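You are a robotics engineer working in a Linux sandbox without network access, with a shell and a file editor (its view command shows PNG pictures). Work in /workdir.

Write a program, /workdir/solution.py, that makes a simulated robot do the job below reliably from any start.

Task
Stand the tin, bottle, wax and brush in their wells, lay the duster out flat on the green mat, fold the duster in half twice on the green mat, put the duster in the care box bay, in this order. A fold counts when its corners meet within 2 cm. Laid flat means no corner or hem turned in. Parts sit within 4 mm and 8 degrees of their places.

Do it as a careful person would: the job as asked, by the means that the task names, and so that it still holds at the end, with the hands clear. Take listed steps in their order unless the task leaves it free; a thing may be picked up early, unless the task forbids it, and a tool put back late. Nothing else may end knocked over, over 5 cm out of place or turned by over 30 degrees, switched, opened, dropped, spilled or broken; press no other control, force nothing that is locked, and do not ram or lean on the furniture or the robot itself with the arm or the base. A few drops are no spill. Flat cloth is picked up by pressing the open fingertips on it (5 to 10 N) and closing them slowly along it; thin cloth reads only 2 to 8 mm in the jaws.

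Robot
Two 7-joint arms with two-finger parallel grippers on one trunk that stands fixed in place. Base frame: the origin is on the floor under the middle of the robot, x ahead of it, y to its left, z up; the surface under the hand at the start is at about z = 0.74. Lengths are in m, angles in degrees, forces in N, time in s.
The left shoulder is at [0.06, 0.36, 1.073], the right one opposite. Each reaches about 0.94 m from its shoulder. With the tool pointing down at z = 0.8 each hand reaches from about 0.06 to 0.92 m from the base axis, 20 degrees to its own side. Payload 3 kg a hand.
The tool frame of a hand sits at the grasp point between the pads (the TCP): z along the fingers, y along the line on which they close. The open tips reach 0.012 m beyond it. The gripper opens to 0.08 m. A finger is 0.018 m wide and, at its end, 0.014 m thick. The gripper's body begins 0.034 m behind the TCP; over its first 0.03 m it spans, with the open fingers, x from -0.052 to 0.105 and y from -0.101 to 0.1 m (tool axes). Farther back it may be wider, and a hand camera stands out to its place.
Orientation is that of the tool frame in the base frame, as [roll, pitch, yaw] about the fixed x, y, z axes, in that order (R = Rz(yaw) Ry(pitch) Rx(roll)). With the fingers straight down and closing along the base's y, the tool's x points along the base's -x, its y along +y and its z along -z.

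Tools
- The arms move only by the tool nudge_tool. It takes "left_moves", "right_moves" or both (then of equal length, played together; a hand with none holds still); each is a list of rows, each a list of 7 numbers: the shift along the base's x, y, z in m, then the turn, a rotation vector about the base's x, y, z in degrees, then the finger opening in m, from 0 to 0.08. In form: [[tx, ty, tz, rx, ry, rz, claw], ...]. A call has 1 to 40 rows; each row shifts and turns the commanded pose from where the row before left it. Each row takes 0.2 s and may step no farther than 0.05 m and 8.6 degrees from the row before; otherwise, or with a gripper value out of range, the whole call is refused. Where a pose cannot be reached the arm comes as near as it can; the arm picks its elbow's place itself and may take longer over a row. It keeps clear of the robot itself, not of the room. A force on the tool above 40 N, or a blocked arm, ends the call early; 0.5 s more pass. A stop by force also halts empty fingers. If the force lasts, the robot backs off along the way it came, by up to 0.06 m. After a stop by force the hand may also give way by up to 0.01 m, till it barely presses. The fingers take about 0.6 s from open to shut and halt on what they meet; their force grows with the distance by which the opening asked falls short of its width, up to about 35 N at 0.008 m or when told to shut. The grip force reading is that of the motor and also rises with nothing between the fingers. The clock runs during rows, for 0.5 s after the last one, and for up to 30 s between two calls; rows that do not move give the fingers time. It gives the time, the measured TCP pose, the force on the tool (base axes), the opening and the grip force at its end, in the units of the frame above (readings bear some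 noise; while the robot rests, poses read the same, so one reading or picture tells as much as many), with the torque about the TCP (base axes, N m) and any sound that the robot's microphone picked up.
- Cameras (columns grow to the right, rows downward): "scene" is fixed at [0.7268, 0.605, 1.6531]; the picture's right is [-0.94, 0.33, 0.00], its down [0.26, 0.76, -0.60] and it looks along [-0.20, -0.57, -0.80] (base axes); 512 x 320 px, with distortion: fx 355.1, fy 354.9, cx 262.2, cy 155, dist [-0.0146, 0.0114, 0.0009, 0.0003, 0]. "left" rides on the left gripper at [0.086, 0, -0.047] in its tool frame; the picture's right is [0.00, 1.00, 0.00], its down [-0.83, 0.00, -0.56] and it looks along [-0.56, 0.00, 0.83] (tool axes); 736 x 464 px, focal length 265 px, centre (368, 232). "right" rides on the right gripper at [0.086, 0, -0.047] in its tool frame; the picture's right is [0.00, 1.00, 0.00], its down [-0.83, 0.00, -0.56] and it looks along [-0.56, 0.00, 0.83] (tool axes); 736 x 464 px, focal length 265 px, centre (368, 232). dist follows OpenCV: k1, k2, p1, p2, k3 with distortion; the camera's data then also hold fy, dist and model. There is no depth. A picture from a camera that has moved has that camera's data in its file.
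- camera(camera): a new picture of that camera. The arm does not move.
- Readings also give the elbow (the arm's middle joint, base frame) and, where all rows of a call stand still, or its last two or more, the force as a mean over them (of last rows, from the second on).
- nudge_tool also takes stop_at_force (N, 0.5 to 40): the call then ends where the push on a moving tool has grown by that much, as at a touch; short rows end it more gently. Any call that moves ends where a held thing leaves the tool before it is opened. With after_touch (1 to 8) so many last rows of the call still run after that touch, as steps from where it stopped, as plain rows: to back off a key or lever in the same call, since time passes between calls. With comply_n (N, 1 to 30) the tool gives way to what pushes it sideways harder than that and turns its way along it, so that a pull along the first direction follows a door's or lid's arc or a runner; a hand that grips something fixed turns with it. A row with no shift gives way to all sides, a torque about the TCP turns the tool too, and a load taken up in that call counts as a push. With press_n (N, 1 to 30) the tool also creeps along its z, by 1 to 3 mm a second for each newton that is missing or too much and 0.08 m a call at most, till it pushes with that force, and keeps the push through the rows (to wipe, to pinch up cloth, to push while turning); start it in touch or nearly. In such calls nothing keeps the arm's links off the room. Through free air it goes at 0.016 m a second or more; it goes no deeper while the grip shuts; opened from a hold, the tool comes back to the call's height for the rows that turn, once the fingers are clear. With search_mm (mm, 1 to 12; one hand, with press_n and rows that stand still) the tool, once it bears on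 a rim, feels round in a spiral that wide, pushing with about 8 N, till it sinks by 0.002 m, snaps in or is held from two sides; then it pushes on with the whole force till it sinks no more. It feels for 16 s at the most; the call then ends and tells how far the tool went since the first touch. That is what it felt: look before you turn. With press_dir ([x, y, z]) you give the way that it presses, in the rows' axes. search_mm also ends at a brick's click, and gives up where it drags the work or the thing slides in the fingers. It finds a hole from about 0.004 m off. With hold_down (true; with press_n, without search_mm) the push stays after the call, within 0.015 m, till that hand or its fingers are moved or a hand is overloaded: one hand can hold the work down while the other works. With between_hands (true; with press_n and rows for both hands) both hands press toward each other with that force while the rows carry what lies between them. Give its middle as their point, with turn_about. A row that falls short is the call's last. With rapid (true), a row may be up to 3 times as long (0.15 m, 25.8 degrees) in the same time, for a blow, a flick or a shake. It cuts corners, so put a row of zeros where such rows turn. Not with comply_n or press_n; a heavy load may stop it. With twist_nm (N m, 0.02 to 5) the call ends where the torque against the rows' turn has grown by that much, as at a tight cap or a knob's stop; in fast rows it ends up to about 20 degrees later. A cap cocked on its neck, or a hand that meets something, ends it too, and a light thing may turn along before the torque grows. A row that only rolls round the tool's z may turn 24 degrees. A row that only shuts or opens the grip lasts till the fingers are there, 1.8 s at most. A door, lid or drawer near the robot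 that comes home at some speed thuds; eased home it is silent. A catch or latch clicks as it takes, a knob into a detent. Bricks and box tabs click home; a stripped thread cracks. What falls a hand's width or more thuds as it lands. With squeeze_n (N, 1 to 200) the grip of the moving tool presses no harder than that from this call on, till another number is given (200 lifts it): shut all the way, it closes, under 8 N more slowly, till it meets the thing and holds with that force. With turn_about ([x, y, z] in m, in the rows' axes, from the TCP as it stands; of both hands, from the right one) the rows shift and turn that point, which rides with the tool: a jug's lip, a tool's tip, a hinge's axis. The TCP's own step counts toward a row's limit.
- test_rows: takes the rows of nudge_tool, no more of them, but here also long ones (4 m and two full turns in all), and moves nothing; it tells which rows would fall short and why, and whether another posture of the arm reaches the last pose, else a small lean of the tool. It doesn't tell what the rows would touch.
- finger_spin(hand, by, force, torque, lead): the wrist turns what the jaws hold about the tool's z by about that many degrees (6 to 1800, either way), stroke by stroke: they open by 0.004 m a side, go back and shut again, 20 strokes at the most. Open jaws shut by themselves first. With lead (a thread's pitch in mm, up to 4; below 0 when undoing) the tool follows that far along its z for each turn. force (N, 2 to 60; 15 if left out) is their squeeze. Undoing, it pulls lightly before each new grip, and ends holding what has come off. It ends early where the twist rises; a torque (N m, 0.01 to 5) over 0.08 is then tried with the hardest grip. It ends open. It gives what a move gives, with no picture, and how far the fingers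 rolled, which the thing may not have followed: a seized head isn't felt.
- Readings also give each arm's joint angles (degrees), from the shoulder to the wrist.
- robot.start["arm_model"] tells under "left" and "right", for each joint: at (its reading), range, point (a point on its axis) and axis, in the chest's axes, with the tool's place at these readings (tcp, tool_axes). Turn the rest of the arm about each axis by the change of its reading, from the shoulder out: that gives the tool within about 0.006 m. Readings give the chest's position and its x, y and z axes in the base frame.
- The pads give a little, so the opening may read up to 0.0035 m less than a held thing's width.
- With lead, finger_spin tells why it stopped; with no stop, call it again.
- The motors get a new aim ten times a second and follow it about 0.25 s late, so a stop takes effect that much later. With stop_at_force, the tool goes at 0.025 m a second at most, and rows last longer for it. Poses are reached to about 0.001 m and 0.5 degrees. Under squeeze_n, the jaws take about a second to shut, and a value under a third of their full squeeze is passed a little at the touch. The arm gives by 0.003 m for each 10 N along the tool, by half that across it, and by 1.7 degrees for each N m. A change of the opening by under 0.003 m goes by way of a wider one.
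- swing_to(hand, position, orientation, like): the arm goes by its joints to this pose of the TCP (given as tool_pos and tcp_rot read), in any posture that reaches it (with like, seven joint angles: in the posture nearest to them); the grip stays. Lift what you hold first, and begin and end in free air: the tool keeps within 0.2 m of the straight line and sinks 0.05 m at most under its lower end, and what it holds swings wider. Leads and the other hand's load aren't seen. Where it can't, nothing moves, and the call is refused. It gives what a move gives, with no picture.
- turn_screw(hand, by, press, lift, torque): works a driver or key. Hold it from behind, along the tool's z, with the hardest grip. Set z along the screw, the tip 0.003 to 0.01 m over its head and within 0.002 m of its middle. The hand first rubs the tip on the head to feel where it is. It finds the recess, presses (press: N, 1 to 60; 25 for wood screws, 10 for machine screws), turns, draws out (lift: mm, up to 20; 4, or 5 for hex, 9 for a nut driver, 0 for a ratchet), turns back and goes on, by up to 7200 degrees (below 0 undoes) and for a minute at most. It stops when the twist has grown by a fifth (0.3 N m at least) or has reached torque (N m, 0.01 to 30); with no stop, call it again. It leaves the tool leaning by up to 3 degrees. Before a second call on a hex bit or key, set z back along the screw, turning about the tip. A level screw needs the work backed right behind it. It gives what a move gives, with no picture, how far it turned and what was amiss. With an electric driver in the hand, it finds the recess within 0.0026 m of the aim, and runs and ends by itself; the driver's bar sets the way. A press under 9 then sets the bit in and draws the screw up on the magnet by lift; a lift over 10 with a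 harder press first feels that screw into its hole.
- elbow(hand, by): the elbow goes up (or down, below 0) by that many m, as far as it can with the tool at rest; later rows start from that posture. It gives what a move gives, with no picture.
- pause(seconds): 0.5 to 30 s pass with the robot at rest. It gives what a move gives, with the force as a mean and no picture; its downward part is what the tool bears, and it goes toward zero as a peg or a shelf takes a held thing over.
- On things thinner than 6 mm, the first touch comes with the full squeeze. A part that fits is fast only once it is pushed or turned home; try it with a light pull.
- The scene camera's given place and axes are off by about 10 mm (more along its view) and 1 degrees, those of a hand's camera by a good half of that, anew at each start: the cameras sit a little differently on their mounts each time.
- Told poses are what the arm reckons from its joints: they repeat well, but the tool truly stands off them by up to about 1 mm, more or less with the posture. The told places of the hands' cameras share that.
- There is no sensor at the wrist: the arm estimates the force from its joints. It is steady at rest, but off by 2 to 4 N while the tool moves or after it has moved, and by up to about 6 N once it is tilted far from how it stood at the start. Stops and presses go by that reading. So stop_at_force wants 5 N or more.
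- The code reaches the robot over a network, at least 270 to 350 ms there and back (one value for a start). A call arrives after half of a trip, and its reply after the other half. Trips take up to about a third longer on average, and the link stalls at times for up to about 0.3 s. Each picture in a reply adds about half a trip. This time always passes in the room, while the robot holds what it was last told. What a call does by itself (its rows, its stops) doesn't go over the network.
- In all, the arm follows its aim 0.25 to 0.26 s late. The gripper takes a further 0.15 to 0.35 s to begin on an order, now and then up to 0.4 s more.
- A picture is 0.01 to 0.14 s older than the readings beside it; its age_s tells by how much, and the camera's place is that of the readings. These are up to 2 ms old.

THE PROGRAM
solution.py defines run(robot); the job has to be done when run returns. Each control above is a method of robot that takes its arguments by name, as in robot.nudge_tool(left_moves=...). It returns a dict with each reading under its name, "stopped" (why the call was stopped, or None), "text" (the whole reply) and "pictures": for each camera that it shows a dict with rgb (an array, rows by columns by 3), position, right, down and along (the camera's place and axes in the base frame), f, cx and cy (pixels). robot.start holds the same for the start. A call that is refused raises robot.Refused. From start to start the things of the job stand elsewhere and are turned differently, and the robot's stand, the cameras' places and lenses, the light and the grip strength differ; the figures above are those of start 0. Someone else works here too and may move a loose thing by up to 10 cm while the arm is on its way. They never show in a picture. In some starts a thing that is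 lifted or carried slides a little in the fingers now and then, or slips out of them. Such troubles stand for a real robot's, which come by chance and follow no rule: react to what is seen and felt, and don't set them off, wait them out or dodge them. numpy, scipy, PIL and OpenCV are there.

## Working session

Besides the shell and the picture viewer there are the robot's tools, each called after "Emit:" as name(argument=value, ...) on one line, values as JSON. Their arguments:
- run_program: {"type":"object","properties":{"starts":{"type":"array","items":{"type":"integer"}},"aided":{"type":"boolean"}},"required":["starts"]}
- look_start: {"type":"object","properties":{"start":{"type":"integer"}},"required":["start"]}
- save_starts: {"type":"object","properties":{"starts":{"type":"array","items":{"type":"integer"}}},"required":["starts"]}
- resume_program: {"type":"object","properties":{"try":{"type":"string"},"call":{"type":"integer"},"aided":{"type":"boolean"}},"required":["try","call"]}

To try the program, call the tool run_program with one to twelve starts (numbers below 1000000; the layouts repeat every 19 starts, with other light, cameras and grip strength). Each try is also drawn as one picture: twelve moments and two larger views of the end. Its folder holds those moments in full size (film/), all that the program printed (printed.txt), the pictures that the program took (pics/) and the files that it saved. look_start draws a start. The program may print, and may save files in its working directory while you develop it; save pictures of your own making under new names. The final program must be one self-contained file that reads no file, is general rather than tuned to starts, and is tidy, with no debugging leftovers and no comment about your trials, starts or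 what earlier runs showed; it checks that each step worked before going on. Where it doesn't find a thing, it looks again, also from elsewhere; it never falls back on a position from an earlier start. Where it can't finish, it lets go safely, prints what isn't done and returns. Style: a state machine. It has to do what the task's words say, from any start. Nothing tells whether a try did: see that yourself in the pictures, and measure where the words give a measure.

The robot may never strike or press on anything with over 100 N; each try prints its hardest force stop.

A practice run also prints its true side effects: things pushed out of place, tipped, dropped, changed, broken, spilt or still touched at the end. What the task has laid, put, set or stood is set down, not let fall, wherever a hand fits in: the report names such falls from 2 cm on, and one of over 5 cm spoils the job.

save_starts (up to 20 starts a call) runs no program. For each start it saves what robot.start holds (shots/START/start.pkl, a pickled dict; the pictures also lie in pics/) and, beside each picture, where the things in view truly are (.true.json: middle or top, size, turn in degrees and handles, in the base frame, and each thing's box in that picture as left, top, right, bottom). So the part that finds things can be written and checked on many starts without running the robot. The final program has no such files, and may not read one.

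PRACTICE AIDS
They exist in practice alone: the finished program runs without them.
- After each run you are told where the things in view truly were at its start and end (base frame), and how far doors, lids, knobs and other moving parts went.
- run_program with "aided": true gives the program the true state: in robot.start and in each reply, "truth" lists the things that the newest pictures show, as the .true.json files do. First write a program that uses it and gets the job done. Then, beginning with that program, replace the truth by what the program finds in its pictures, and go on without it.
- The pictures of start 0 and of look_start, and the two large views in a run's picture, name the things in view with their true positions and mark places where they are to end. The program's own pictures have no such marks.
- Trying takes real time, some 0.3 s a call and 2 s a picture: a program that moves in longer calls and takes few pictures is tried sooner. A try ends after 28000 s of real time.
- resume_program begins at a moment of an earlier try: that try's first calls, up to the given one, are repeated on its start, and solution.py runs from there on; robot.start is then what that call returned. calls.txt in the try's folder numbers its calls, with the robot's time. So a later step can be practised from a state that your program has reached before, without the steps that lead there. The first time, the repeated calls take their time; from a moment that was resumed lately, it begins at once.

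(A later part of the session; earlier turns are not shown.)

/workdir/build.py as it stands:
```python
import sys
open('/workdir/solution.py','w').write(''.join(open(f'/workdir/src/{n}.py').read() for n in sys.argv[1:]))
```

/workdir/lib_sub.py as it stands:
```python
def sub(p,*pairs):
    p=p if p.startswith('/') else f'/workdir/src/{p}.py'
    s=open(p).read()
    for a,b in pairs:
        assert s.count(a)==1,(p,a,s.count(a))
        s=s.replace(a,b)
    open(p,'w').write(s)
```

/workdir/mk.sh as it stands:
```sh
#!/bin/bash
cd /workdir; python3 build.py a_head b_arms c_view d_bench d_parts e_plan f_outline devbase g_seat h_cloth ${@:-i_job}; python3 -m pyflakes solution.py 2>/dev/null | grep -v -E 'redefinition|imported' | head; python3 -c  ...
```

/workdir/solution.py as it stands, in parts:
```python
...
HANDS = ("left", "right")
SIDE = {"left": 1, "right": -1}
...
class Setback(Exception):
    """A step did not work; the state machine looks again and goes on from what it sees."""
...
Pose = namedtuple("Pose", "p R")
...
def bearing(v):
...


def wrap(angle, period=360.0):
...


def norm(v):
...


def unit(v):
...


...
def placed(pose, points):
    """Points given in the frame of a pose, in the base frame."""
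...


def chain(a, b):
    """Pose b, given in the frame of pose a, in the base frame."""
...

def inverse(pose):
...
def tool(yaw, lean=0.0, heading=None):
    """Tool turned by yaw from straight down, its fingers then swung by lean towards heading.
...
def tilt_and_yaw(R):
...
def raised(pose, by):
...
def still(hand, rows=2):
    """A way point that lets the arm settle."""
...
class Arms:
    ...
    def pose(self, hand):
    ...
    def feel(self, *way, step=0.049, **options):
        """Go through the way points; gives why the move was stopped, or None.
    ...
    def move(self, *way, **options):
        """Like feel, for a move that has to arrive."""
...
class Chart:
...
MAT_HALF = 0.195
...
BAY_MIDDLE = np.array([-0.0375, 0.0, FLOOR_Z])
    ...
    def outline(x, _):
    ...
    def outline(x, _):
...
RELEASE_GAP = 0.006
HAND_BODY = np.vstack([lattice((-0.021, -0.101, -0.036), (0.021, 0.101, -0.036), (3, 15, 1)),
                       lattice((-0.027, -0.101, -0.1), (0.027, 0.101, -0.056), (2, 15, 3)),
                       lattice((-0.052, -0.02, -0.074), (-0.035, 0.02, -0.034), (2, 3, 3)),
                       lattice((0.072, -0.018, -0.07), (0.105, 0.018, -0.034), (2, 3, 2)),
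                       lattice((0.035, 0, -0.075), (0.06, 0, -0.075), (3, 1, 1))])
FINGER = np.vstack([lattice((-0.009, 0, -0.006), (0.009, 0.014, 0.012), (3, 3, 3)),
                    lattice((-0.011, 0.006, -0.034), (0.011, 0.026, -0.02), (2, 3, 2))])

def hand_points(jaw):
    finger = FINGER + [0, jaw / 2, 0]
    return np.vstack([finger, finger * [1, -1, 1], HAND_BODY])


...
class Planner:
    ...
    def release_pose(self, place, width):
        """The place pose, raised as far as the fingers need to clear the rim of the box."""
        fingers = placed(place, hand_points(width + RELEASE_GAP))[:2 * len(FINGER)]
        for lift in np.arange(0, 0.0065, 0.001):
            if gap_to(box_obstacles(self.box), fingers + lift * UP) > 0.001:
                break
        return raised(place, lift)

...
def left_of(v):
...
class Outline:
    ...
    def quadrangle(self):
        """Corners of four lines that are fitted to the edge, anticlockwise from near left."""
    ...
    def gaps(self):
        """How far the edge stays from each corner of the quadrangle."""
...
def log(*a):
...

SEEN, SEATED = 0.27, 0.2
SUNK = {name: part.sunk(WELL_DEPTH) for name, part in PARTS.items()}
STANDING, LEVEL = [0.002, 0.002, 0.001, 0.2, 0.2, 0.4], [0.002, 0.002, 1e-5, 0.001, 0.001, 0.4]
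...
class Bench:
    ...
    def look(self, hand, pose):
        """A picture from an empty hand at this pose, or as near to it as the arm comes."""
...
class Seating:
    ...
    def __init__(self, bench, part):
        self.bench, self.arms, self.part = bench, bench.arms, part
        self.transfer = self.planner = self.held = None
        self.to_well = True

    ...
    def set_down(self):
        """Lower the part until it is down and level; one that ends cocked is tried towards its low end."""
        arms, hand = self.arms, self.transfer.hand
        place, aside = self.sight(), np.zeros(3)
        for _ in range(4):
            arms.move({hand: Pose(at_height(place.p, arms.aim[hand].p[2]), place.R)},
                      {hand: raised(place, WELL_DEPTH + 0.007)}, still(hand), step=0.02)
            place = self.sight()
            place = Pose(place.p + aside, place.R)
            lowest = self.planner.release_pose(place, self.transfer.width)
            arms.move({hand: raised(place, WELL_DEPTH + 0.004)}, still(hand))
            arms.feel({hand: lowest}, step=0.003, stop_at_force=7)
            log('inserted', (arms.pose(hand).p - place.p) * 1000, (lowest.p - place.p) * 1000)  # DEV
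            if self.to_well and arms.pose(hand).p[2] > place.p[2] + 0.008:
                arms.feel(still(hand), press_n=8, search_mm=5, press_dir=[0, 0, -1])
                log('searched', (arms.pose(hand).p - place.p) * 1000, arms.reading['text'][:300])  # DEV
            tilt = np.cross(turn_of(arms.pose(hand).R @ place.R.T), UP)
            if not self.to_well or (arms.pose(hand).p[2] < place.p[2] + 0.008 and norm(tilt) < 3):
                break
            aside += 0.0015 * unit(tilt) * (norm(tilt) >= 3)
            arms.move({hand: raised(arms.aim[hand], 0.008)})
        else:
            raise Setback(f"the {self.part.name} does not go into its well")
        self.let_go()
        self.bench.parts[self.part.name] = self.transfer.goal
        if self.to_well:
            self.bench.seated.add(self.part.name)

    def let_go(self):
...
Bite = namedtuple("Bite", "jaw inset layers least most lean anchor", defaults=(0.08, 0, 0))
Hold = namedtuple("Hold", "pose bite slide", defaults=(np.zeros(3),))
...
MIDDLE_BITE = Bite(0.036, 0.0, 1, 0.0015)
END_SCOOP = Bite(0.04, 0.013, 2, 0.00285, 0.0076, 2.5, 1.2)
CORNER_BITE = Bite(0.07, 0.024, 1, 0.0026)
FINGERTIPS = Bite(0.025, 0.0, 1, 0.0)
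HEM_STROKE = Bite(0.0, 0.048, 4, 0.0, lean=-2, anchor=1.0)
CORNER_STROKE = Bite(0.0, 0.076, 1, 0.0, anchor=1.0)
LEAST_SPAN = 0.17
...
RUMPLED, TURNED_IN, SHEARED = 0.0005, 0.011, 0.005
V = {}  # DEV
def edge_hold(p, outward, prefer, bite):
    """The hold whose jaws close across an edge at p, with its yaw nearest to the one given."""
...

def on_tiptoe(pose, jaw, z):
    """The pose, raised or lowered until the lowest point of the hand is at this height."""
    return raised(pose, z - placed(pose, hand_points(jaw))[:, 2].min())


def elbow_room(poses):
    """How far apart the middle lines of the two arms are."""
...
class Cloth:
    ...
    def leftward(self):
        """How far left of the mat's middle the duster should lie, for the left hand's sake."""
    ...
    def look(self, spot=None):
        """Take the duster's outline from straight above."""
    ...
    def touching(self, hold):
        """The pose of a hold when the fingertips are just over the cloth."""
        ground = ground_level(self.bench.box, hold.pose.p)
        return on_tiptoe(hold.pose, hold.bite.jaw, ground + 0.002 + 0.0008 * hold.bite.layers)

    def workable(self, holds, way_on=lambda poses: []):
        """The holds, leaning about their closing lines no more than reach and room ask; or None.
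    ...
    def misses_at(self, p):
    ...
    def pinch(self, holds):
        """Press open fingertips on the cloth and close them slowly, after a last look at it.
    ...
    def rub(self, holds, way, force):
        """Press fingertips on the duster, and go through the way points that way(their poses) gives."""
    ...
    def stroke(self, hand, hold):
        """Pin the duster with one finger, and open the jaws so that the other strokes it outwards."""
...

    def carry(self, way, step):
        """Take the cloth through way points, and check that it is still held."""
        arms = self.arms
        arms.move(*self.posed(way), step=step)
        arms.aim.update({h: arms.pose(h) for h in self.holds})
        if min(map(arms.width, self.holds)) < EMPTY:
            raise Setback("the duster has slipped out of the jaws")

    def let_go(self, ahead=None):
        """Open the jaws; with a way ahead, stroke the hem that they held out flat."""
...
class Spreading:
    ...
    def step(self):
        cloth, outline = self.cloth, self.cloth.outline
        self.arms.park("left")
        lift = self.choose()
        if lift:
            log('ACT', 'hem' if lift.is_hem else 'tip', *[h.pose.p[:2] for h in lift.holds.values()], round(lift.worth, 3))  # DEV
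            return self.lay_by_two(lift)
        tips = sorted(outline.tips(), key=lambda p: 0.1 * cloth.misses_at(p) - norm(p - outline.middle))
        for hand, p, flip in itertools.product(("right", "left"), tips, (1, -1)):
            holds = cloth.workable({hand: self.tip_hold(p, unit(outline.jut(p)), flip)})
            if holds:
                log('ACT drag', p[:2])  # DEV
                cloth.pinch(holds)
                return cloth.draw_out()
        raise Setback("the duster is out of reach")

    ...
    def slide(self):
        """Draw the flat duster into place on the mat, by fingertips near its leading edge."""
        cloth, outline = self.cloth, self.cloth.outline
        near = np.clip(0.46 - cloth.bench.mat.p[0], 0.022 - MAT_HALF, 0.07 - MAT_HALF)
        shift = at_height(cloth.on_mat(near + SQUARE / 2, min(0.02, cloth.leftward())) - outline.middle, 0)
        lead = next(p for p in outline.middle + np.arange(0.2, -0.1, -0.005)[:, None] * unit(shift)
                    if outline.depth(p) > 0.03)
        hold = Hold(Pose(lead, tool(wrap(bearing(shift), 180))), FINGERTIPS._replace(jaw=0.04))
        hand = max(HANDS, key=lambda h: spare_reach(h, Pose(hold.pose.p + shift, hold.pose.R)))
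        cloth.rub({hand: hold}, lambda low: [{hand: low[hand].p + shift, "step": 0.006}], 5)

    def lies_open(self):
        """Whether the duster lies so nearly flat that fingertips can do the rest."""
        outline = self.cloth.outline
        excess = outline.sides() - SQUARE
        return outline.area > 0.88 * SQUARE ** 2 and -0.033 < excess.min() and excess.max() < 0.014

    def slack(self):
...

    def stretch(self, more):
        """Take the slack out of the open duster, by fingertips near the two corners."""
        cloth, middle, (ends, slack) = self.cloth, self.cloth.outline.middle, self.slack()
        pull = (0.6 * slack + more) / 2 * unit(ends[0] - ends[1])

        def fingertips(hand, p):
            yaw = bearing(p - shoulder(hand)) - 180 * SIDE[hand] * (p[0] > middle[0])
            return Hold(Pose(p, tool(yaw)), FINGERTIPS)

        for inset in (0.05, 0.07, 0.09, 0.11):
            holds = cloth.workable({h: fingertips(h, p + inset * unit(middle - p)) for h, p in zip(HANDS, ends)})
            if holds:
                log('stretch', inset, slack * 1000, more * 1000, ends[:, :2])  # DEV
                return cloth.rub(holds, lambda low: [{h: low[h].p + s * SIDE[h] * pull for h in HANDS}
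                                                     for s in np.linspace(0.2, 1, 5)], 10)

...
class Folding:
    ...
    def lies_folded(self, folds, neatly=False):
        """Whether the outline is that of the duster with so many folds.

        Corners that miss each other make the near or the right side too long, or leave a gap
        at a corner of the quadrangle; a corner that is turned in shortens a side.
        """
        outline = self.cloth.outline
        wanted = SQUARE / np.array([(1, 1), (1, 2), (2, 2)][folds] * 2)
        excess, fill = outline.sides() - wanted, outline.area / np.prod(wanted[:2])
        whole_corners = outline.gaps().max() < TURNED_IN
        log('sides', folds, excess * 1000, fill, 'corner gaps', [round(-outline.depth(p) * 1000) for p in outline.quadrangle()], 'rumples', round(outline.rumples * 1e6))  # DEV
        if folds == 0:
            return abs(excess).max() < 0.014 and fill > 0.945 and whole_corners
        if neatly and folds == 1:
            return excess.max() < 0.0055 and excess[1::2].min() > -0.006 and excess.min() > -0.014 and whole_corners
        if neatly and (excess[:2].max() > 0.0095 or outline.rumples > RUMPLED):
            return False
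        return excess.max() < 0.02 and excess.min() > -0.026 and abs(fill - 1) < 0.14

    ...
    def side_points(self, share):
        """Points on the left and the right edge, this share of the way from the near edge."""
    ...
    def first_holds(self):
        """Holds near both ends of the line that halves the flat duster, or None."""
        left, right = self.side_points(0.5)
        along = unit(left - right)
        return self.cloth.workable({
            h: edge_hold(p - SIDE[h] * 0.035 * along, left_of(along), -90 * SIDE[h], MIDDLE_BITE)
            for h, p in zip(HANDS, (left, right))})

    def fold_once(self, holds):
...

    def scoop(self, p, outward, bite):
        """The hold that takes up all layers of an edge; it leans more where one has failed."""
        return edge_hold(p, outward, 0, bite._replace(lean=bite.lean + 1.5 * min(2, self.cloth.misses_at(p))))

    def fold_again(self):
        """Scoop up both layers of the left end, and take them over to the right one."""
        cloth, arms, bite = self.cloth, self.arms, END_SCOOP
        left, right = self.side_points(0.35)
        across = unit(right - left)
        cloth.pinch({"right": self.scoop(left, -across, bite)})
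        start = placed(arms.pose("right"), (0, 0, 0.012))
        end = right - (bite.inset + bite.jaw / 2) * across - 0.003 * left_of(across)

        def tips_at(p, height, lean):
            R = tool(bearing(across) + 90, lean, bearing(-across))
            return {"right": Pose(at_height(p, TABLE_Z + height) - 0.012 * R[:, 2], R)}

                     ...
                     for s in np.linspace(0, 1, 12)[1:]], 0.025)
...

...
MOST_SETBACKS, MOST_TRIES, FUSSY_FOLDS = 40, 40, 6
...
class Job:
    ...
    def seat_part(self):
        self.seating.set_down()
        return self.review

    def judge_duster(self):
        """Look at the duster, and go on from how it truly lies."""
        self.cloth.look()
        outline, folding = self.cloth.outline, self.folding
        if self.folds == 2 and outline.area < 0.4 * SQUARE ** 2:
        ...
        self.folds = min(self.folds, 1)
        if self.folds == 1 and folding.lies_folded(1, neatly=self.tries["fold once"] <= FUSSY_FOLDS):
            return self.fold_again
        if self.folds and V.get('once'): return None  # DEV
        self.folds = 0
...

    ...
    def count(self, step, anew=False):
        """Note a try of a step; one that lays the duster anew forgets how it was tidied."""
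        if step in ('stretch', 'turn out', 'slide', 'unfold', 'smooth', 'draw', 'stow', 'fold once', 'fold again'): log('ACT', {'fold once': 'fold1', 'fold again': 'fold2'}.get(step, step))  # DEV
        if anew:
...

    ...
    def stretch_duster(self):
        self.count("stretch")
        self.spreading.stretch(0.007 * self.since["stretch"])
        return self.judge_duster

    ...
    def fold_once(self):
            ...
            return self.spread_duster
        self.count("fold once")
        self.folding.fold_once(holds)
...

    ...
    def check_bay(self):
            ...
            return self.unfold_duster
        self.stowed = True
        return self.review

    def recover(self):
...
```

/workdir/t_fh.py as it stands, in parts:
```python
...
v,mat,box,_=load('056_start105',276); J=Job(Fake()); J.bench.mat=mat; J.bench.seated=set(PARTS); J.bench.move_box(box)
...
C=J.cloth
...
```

```bash
cd /workdir; python3 - <<'E'
from lib_sub import sub
sub('e_plan',
('''def hand_points(jaw):
    finger = FINGER + [0, jaw / 2, 0]
    return np.vstack([finger, finger * [1, -1, 1], HAND_BODY])
''','''def finger_points(jaw):
    finger = FINGER + [0, jaw / 2, 0]
    return np.vstack([finger, finger * [1, -1, 1]])


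def hand_points(jaw):
    return np.vstack([finger_points(jaw), HAND_BODY])


def resting_on(pose, points, z):
    """The pose, raised or lowered until the lowest of these points of the hand is at this height."""
    return raised(pose, z - placed(pose, points)[:, 2].min())
'''),
("placed(place, hand_points(width + RELEASE_GAP))[:2 * len(FINGER)]","placed(place, finger_points(width + RELEASE_GAP))"))
sub('g_seat',
('''        self.let_go()
        self.bench.parts[self.part.name] = self.transfer.goal
        if self.to_well:
            self.bench.seated.add(self.part.name)
''','''        self.grip = arms.aim[hand]
        self.let_go()
        self.bench.parts[self.part.name] = self.transfer.goal

    def check_seat(self):
        """Touch the top of the part with shut fingers; one that stands proud is gripped again."""
        arms, hand, goal = self.arms, self.transfer.hand, self.transfer.goal
        touch = resting_on(self.grip, finger_points(0), goal.p[2] + self.part.size[2])
        arms.move({hand: raised(touch, 0.04)}, {hand + "_jaw": 0}, {hand: raised(touch, 0.016)}, still(hand))
        arms.feel({hand: raised(touch, -0.004)}, step=0.003, stop_at_force=7)
        proud = arms.pose(hand).p[2] - touch.p[2]
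        log('proud', self.part.name, proud * 1000, bool(arms.reading['stopped']), round(norm(tilt_and_yaw(touch.R)[0])))  # DEV
        arms.move({hand: raised(touch, 0.04)}, {hand + "_jaw": self.transfer.width + RELEASE_GAP})
        if proud > PROUD:
            arms.move({hand: self.grip}, {hand + "_jaw": 0}, still(hand), step=0.01)
            self.held = chain(inverse(self.grip), goal)
            raise Setback(f"the {self.part.name} stands cocked in its well")
        self.bench.seated.add(self.part.name)
'''),
("self.transfer = self.planner = self.held = None","self.transfer = self.planner = self.held = self.grip = None"),
("SEEN, SEATED = 0.27, 0.2\n","SEEN, SEATED, PROUD = 0.27, 0.2, 0.0035\n"))
sub('h_cloth',
('''def on_tiptoe(pose, jaw, z):
    """The pose, raised or lowered until the lowest point of the hand is at this height."""
    return raised(pose, z - placed(pose, hand_points(jaw))[:, 2].min())


''',''),
("on_tiptoe(hold.pose, hold.bite.jaw, ground + 0.002","resting_on(hold.pose, hand_points(hold.bite.jaw), ground + 0.002"),
("CORNER_STROKE = Bite(0.0, 0.076, 1, 0.0, anchor=1.0)","CORNER_STROKE = Bite(0.0, 0.076, 2, 0.0, lean=-2.5, anchor=1.0)"),
('''    def carry(self, way, step):
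        """Take the cloth''','''    def stroke_corner(self, corner, outward, bite=CORNER_STROKE):
        """Stroke a corner from the inside out, with whichever hand finds room."""
        for hand, flip in itertools.product(("right", "left"), (0, 180)):
            start = edge_hold(corner, outward, flip - 45 * SIDE[hand], bite)
            end = Hold(Pose(start.pose.p - bite.inset * start.slide, start.pose.R), bite._replace(jaw=bite.inset))
            holds = self.workable({hand: end})
            if holds:
                log('stroke corner', hand, corner[:2])  # DEV
                return self.stroke(hand, start._replace(pose=Pose(start.pose.p, holds[hand].pose.R)))

    def carry(self, way, step):
        """Take the cloth'''),
('''        cloth, outline = self.cloth, self.cloth.outline
        corner = outline.quadrangle()[np.argmax(outline.gaps())]
        outward = unit(corner - outline.middle)
        for hand, flip in itertools.product(("right", "left"), (0, 180)):
            start = edge_hold(corner, outward, flip - 45 * SIDE[hand], CORNER_STROKE)
            end = Hold(Pose(start.pose.p - start.bite.inset * start.slide, start.pose.R),
                       start.bite._replace(jaw=start.bite.inset))
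            holds = cloth.workable({hand: end})
            if holds:
                log('turn out', hand, corner[:2])  # DEV
                return cloth.stroke(hand, start._replace(pose=Pose(start.pose.p, holds[hand].pose.R)))
''','''        outline = self.cloth.outline
        corner = outline.quadrangle()[np.argmax(outline.gaps())]
        self.cloth.stroke_corner(corner, unit(corner - outline.middle))
'''),
("    def stretch(self, more):","    def stretch(self):"),
("pull = (0.6 * slack + more) / 2 * unit","pull = (slack + 0.003) / 2 * unit"),
("log('stretch', inset, slack * 1000, more * 1000, ends[:, :2])","log('stretch', inset, slack * 1000, 3 + 400 * slack, ends[:, :2])"),
('''        near = np.clip(0.46 - cloth.bench.mat.p[0], 0.022 - MAT_HALF, 0.07 - MAT_HALF)
        shift =''','''        near = np.clip(0.46 - cloth.bench.mat.p[0], 0.016 - MAT_HALF, 0.07 - MAT_HALF)
        shift ='''),
("min(0.02, cloth.leftward())","cloth.leftward()"),
('''        return self.cloth.workable({
            h: edge_hold(p - SIDE[h] * 0.035 * along, left_of(along), -90 * SIDE[h], MIDDLE_BITE)
            for h, p in zip(HANDS, (left, right))})
''','''        for inset in (0.035, 0.026, 0.018):
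            holds = self.cloth.workable({
                h: edge_hold(p - SIDE[h] * inset * along, left_of(along), -90 * SIDE[h], MIDDLE_BITE)
                for h, p in zip(HANDS, (left, right))})
            if holds:
                return holds
'''),
('''    def scoop(self, p, outward, bite):
        """The hold that takes up all layers of an edge; it leans more where one has failed."""
        return edge_hold(p, outward, 0, bite._replace(lean=bite.lean + 1.5 * min(2, self.cloth.misses_at(p))))

    def fold_again(self):
        """Scoop up both layers of the left end, and take them over to the right one."""
        cloth, arms, bite = self.cloth, self.arms, END_SCOOP
        left, right = self.side_points(0.35)
        across = unit(right - left)
        cloth.pinch({"right": self.scoop(left, -across, bite)})
''','''    def smooth_corners(self):
        """Stroke the two pairs of corners of the once folded duster flat."""
        ring = self.cloth.outline.quadrangle()
        for corner, beside, behind in (ring[[0, 1, 3]], ring[[1, 0, 2]]):
            self.cloth.stroke_corner(corner, unit(unit(corner - beside) + unit(corner - behind)))

    def fold_again(self):
        """Scoop up both layers of the left end, and take them over to the right one."""
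        cloth, arms = self.cloth, self.arms
        bite, share = (SECOND_SCOOP, 0.41) if cloth.misses_at(self.side_points(0.35)[0]) else (END_SCOOP, 0.35)
        left, right = self.side_points(share)
        across = unit(right - left)
        cloth.pinch({"right": edge_hold(left, -across, 0, bite)})
'''),
("CORNER_BITE =","SECOND_SCOOP = Bite(0.044, 0.015, 2, 0.0027, lean=4, anchor=1.2)\nCORNER_BITE ="),
("end = right - (bite.inset + bite.jaw / 2) * across","end = right - (bite.inset + bite.jaw / 2 - 0.003) * across"),
("(excess[:2].max() > 0.0095 or outline.rumples > RUMPLED)","(excess[:2].max() > 0.0095 or outline.gaps()[1] > 0.008 or outline.rumples > RUMPLED)"),
)
sub('i_job',
('''        self.seating.set_down()
        return self.review
''','''        self.seating.set_down()
        return self.check_seat if self.seating.to_well else self.review

    def check_seat(self):
        self.seating.check_seat()
        return self.review
'''),
("self.spreading.stretch(0.007 * self.since[\"stretch\"])","self.spreading.stretch()"),
('''        if self.folds == 1 and folding.lies_folded(1, neatly=self.tries["fold once"] <= FUSSY_FOLDS):
            return self.fold_again
''','''        if self.folds == 1 and not self.since["smooth corners"] and folding.lies_folded(1):
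            return self.smooth_corners
        if self.folds == 1 and folding.lies_folded(1, neatly=self.tries["fold once"] <= FUSSY_FOLDS):
            return self.fold_again
'''),
('''    def fold_again(self):
        self.count("fold again", anew=True)
        self.folding.fold_again()
''','''    def smooth_corners(self):
        self.count("smooth corners")
        self.folding.smooth_corners()
        return self.judge_duster

    def fold_again(self):
        self.count("fold again")
        self.folding.fold_again()
'''),
('''        self.count("fold once")''','''        self.count("fold once", anew=True)'''),
("'stretch', 'turn out', 'slide', 'unfold',","'stretch', 'turn out', 'slide', 'unfold', 'smooth corners',"),
("{'fold once': 'fold1',","{'smooth corners': 'corners', 'fold once': 'fold1',"),
('''        self.stowed = True
''','''        self.stowed = True
        if V.get('after'): exec(open('/workdir/src/' + V['after']).read(), {**globals(), 'job': self, 'A': self.arms, 'C': self.cloth, 'F': self.folding, 'robot': self.robot})  # DEV
'''),
)
E
cat > src/x5.py <<'E'
def see(msg):
    C.look(placed(C.bench.box, BAY_MIDDLE - [0.04, 0, 0]))
    c=np.array(robot.truth['duster']['own_corners']); c=c[np.argsort(c[:,2])]; D=c[:,None]-c
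    log('STEP',msg,((c-c[0])[1:]*1e3).round().astype(int).tolist(),'%d/%d'%(np.linalg.norm(D,axis=2).max()*1e3,np.linalg.norm(D[...,:2],axis=2).max()*1e3), 'rumples',round(C.outline.rumples*1e6))
    _,loose,_,closed=C.outline.quadrangle(); return loose,unit(loose-closed)
loose,out=see('stowed')
C.stroke_corner(loose,out,CORNER_STROKE._replace(layers=4,lean=-1.0)); loose,out=see('diag stroke')
hold=Hold(Pose(loose-0.024*out,tool(wrap(bearing(out),180))),FINGERTIPS._replace(jaw=0.004,layers=4))
C.rub({'right':hold},lambda low:[{'right':None,'rows':25}],25); loose,out=see('hard press')
hold=Hold(Pose(loose-0.09*out,tool(wrap(bearing(out),180))),FINGERTIPS._replace(jaw=0.0,layers=4))
C.rub({'right':hold},lambda low:[{'right':low['right'].p+0.0*out,'rows':1}],1); 
E
sed -i '$d' src/x5.py; sed -i '$d' src/x5.py; cat src/x5.py | tail -3; ./mk.sh; grep -n "on_tiptoe" solution.py; python3 t_fh.py | head -3; python3 t_dry.py 056_start122=188,219,311 | cut -c1-150
```

```text
C.stroke_corner(loose,out,CORNER_STROKE._replace(layers=4,lean=-1.0)); loose,out=see('diag stroke')
hold=Hold(Pose(loose-0.024*out,tool(wrap(bearing(out),180))),FINGERTIPS._replace(jaw=0.004,layers=4))
C.rub({'right':hold},lambda low:[{'right':None,'rows':25}],25); loose,out=see('hard press')
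[ 0.72754381 -0.28074466  0.74      ] {'left': Hold(pose=Pose(p=array([ 0.70632974, -0.13926127,  0.743     ]), R=array([[ 2.34334103e-02,  9.99696405e-01, -7.61397656e-03],
       [ 9.50767781e-01, -2.46393457e-02, -3.08923178e-01],
       [-3.09016994e-01, -2.46776157e-19, -9.51056516e-01]])), bite=Bite(jaw=0.036, inset=0.0, layers=1, least=0.0015, most=0.08, lean=0, anchor=0), slide=array([-0.,  0.,  0.])), 'right': Hold(pose=Pose(p=array([ 0.70035819, -0.38154587,  0.743     ]), R=array([[-0.02463935, -0.99969641,  0.        ],
056_start122 188 [ 0.58 -0.18] turn_out_corner skew -27
      press right [ 0.701 -0.076  0.756] [178.   0. 135.] 0.07200000000000001
056_start122 219 [ 0.58 -0.18] turn_out_corner skew 15
      press right [ 0.494 -0.078  0.756] [ 177.    0. -135.] 0.07200000000000001
056_start122 311 [ 0.58 -0.18] turn_out_corner skew -10
      press right [ 0.717 -0.073  0.756] [-177.    0.  -46.] 0.07200000000000001
```

```bash
cd /workdir; echo "{'all':dict(setbacks=14,real=2100,cycles=3,after='x5.py')}" > variants.txt; ./mk.sh
```

```text
(no output)
```

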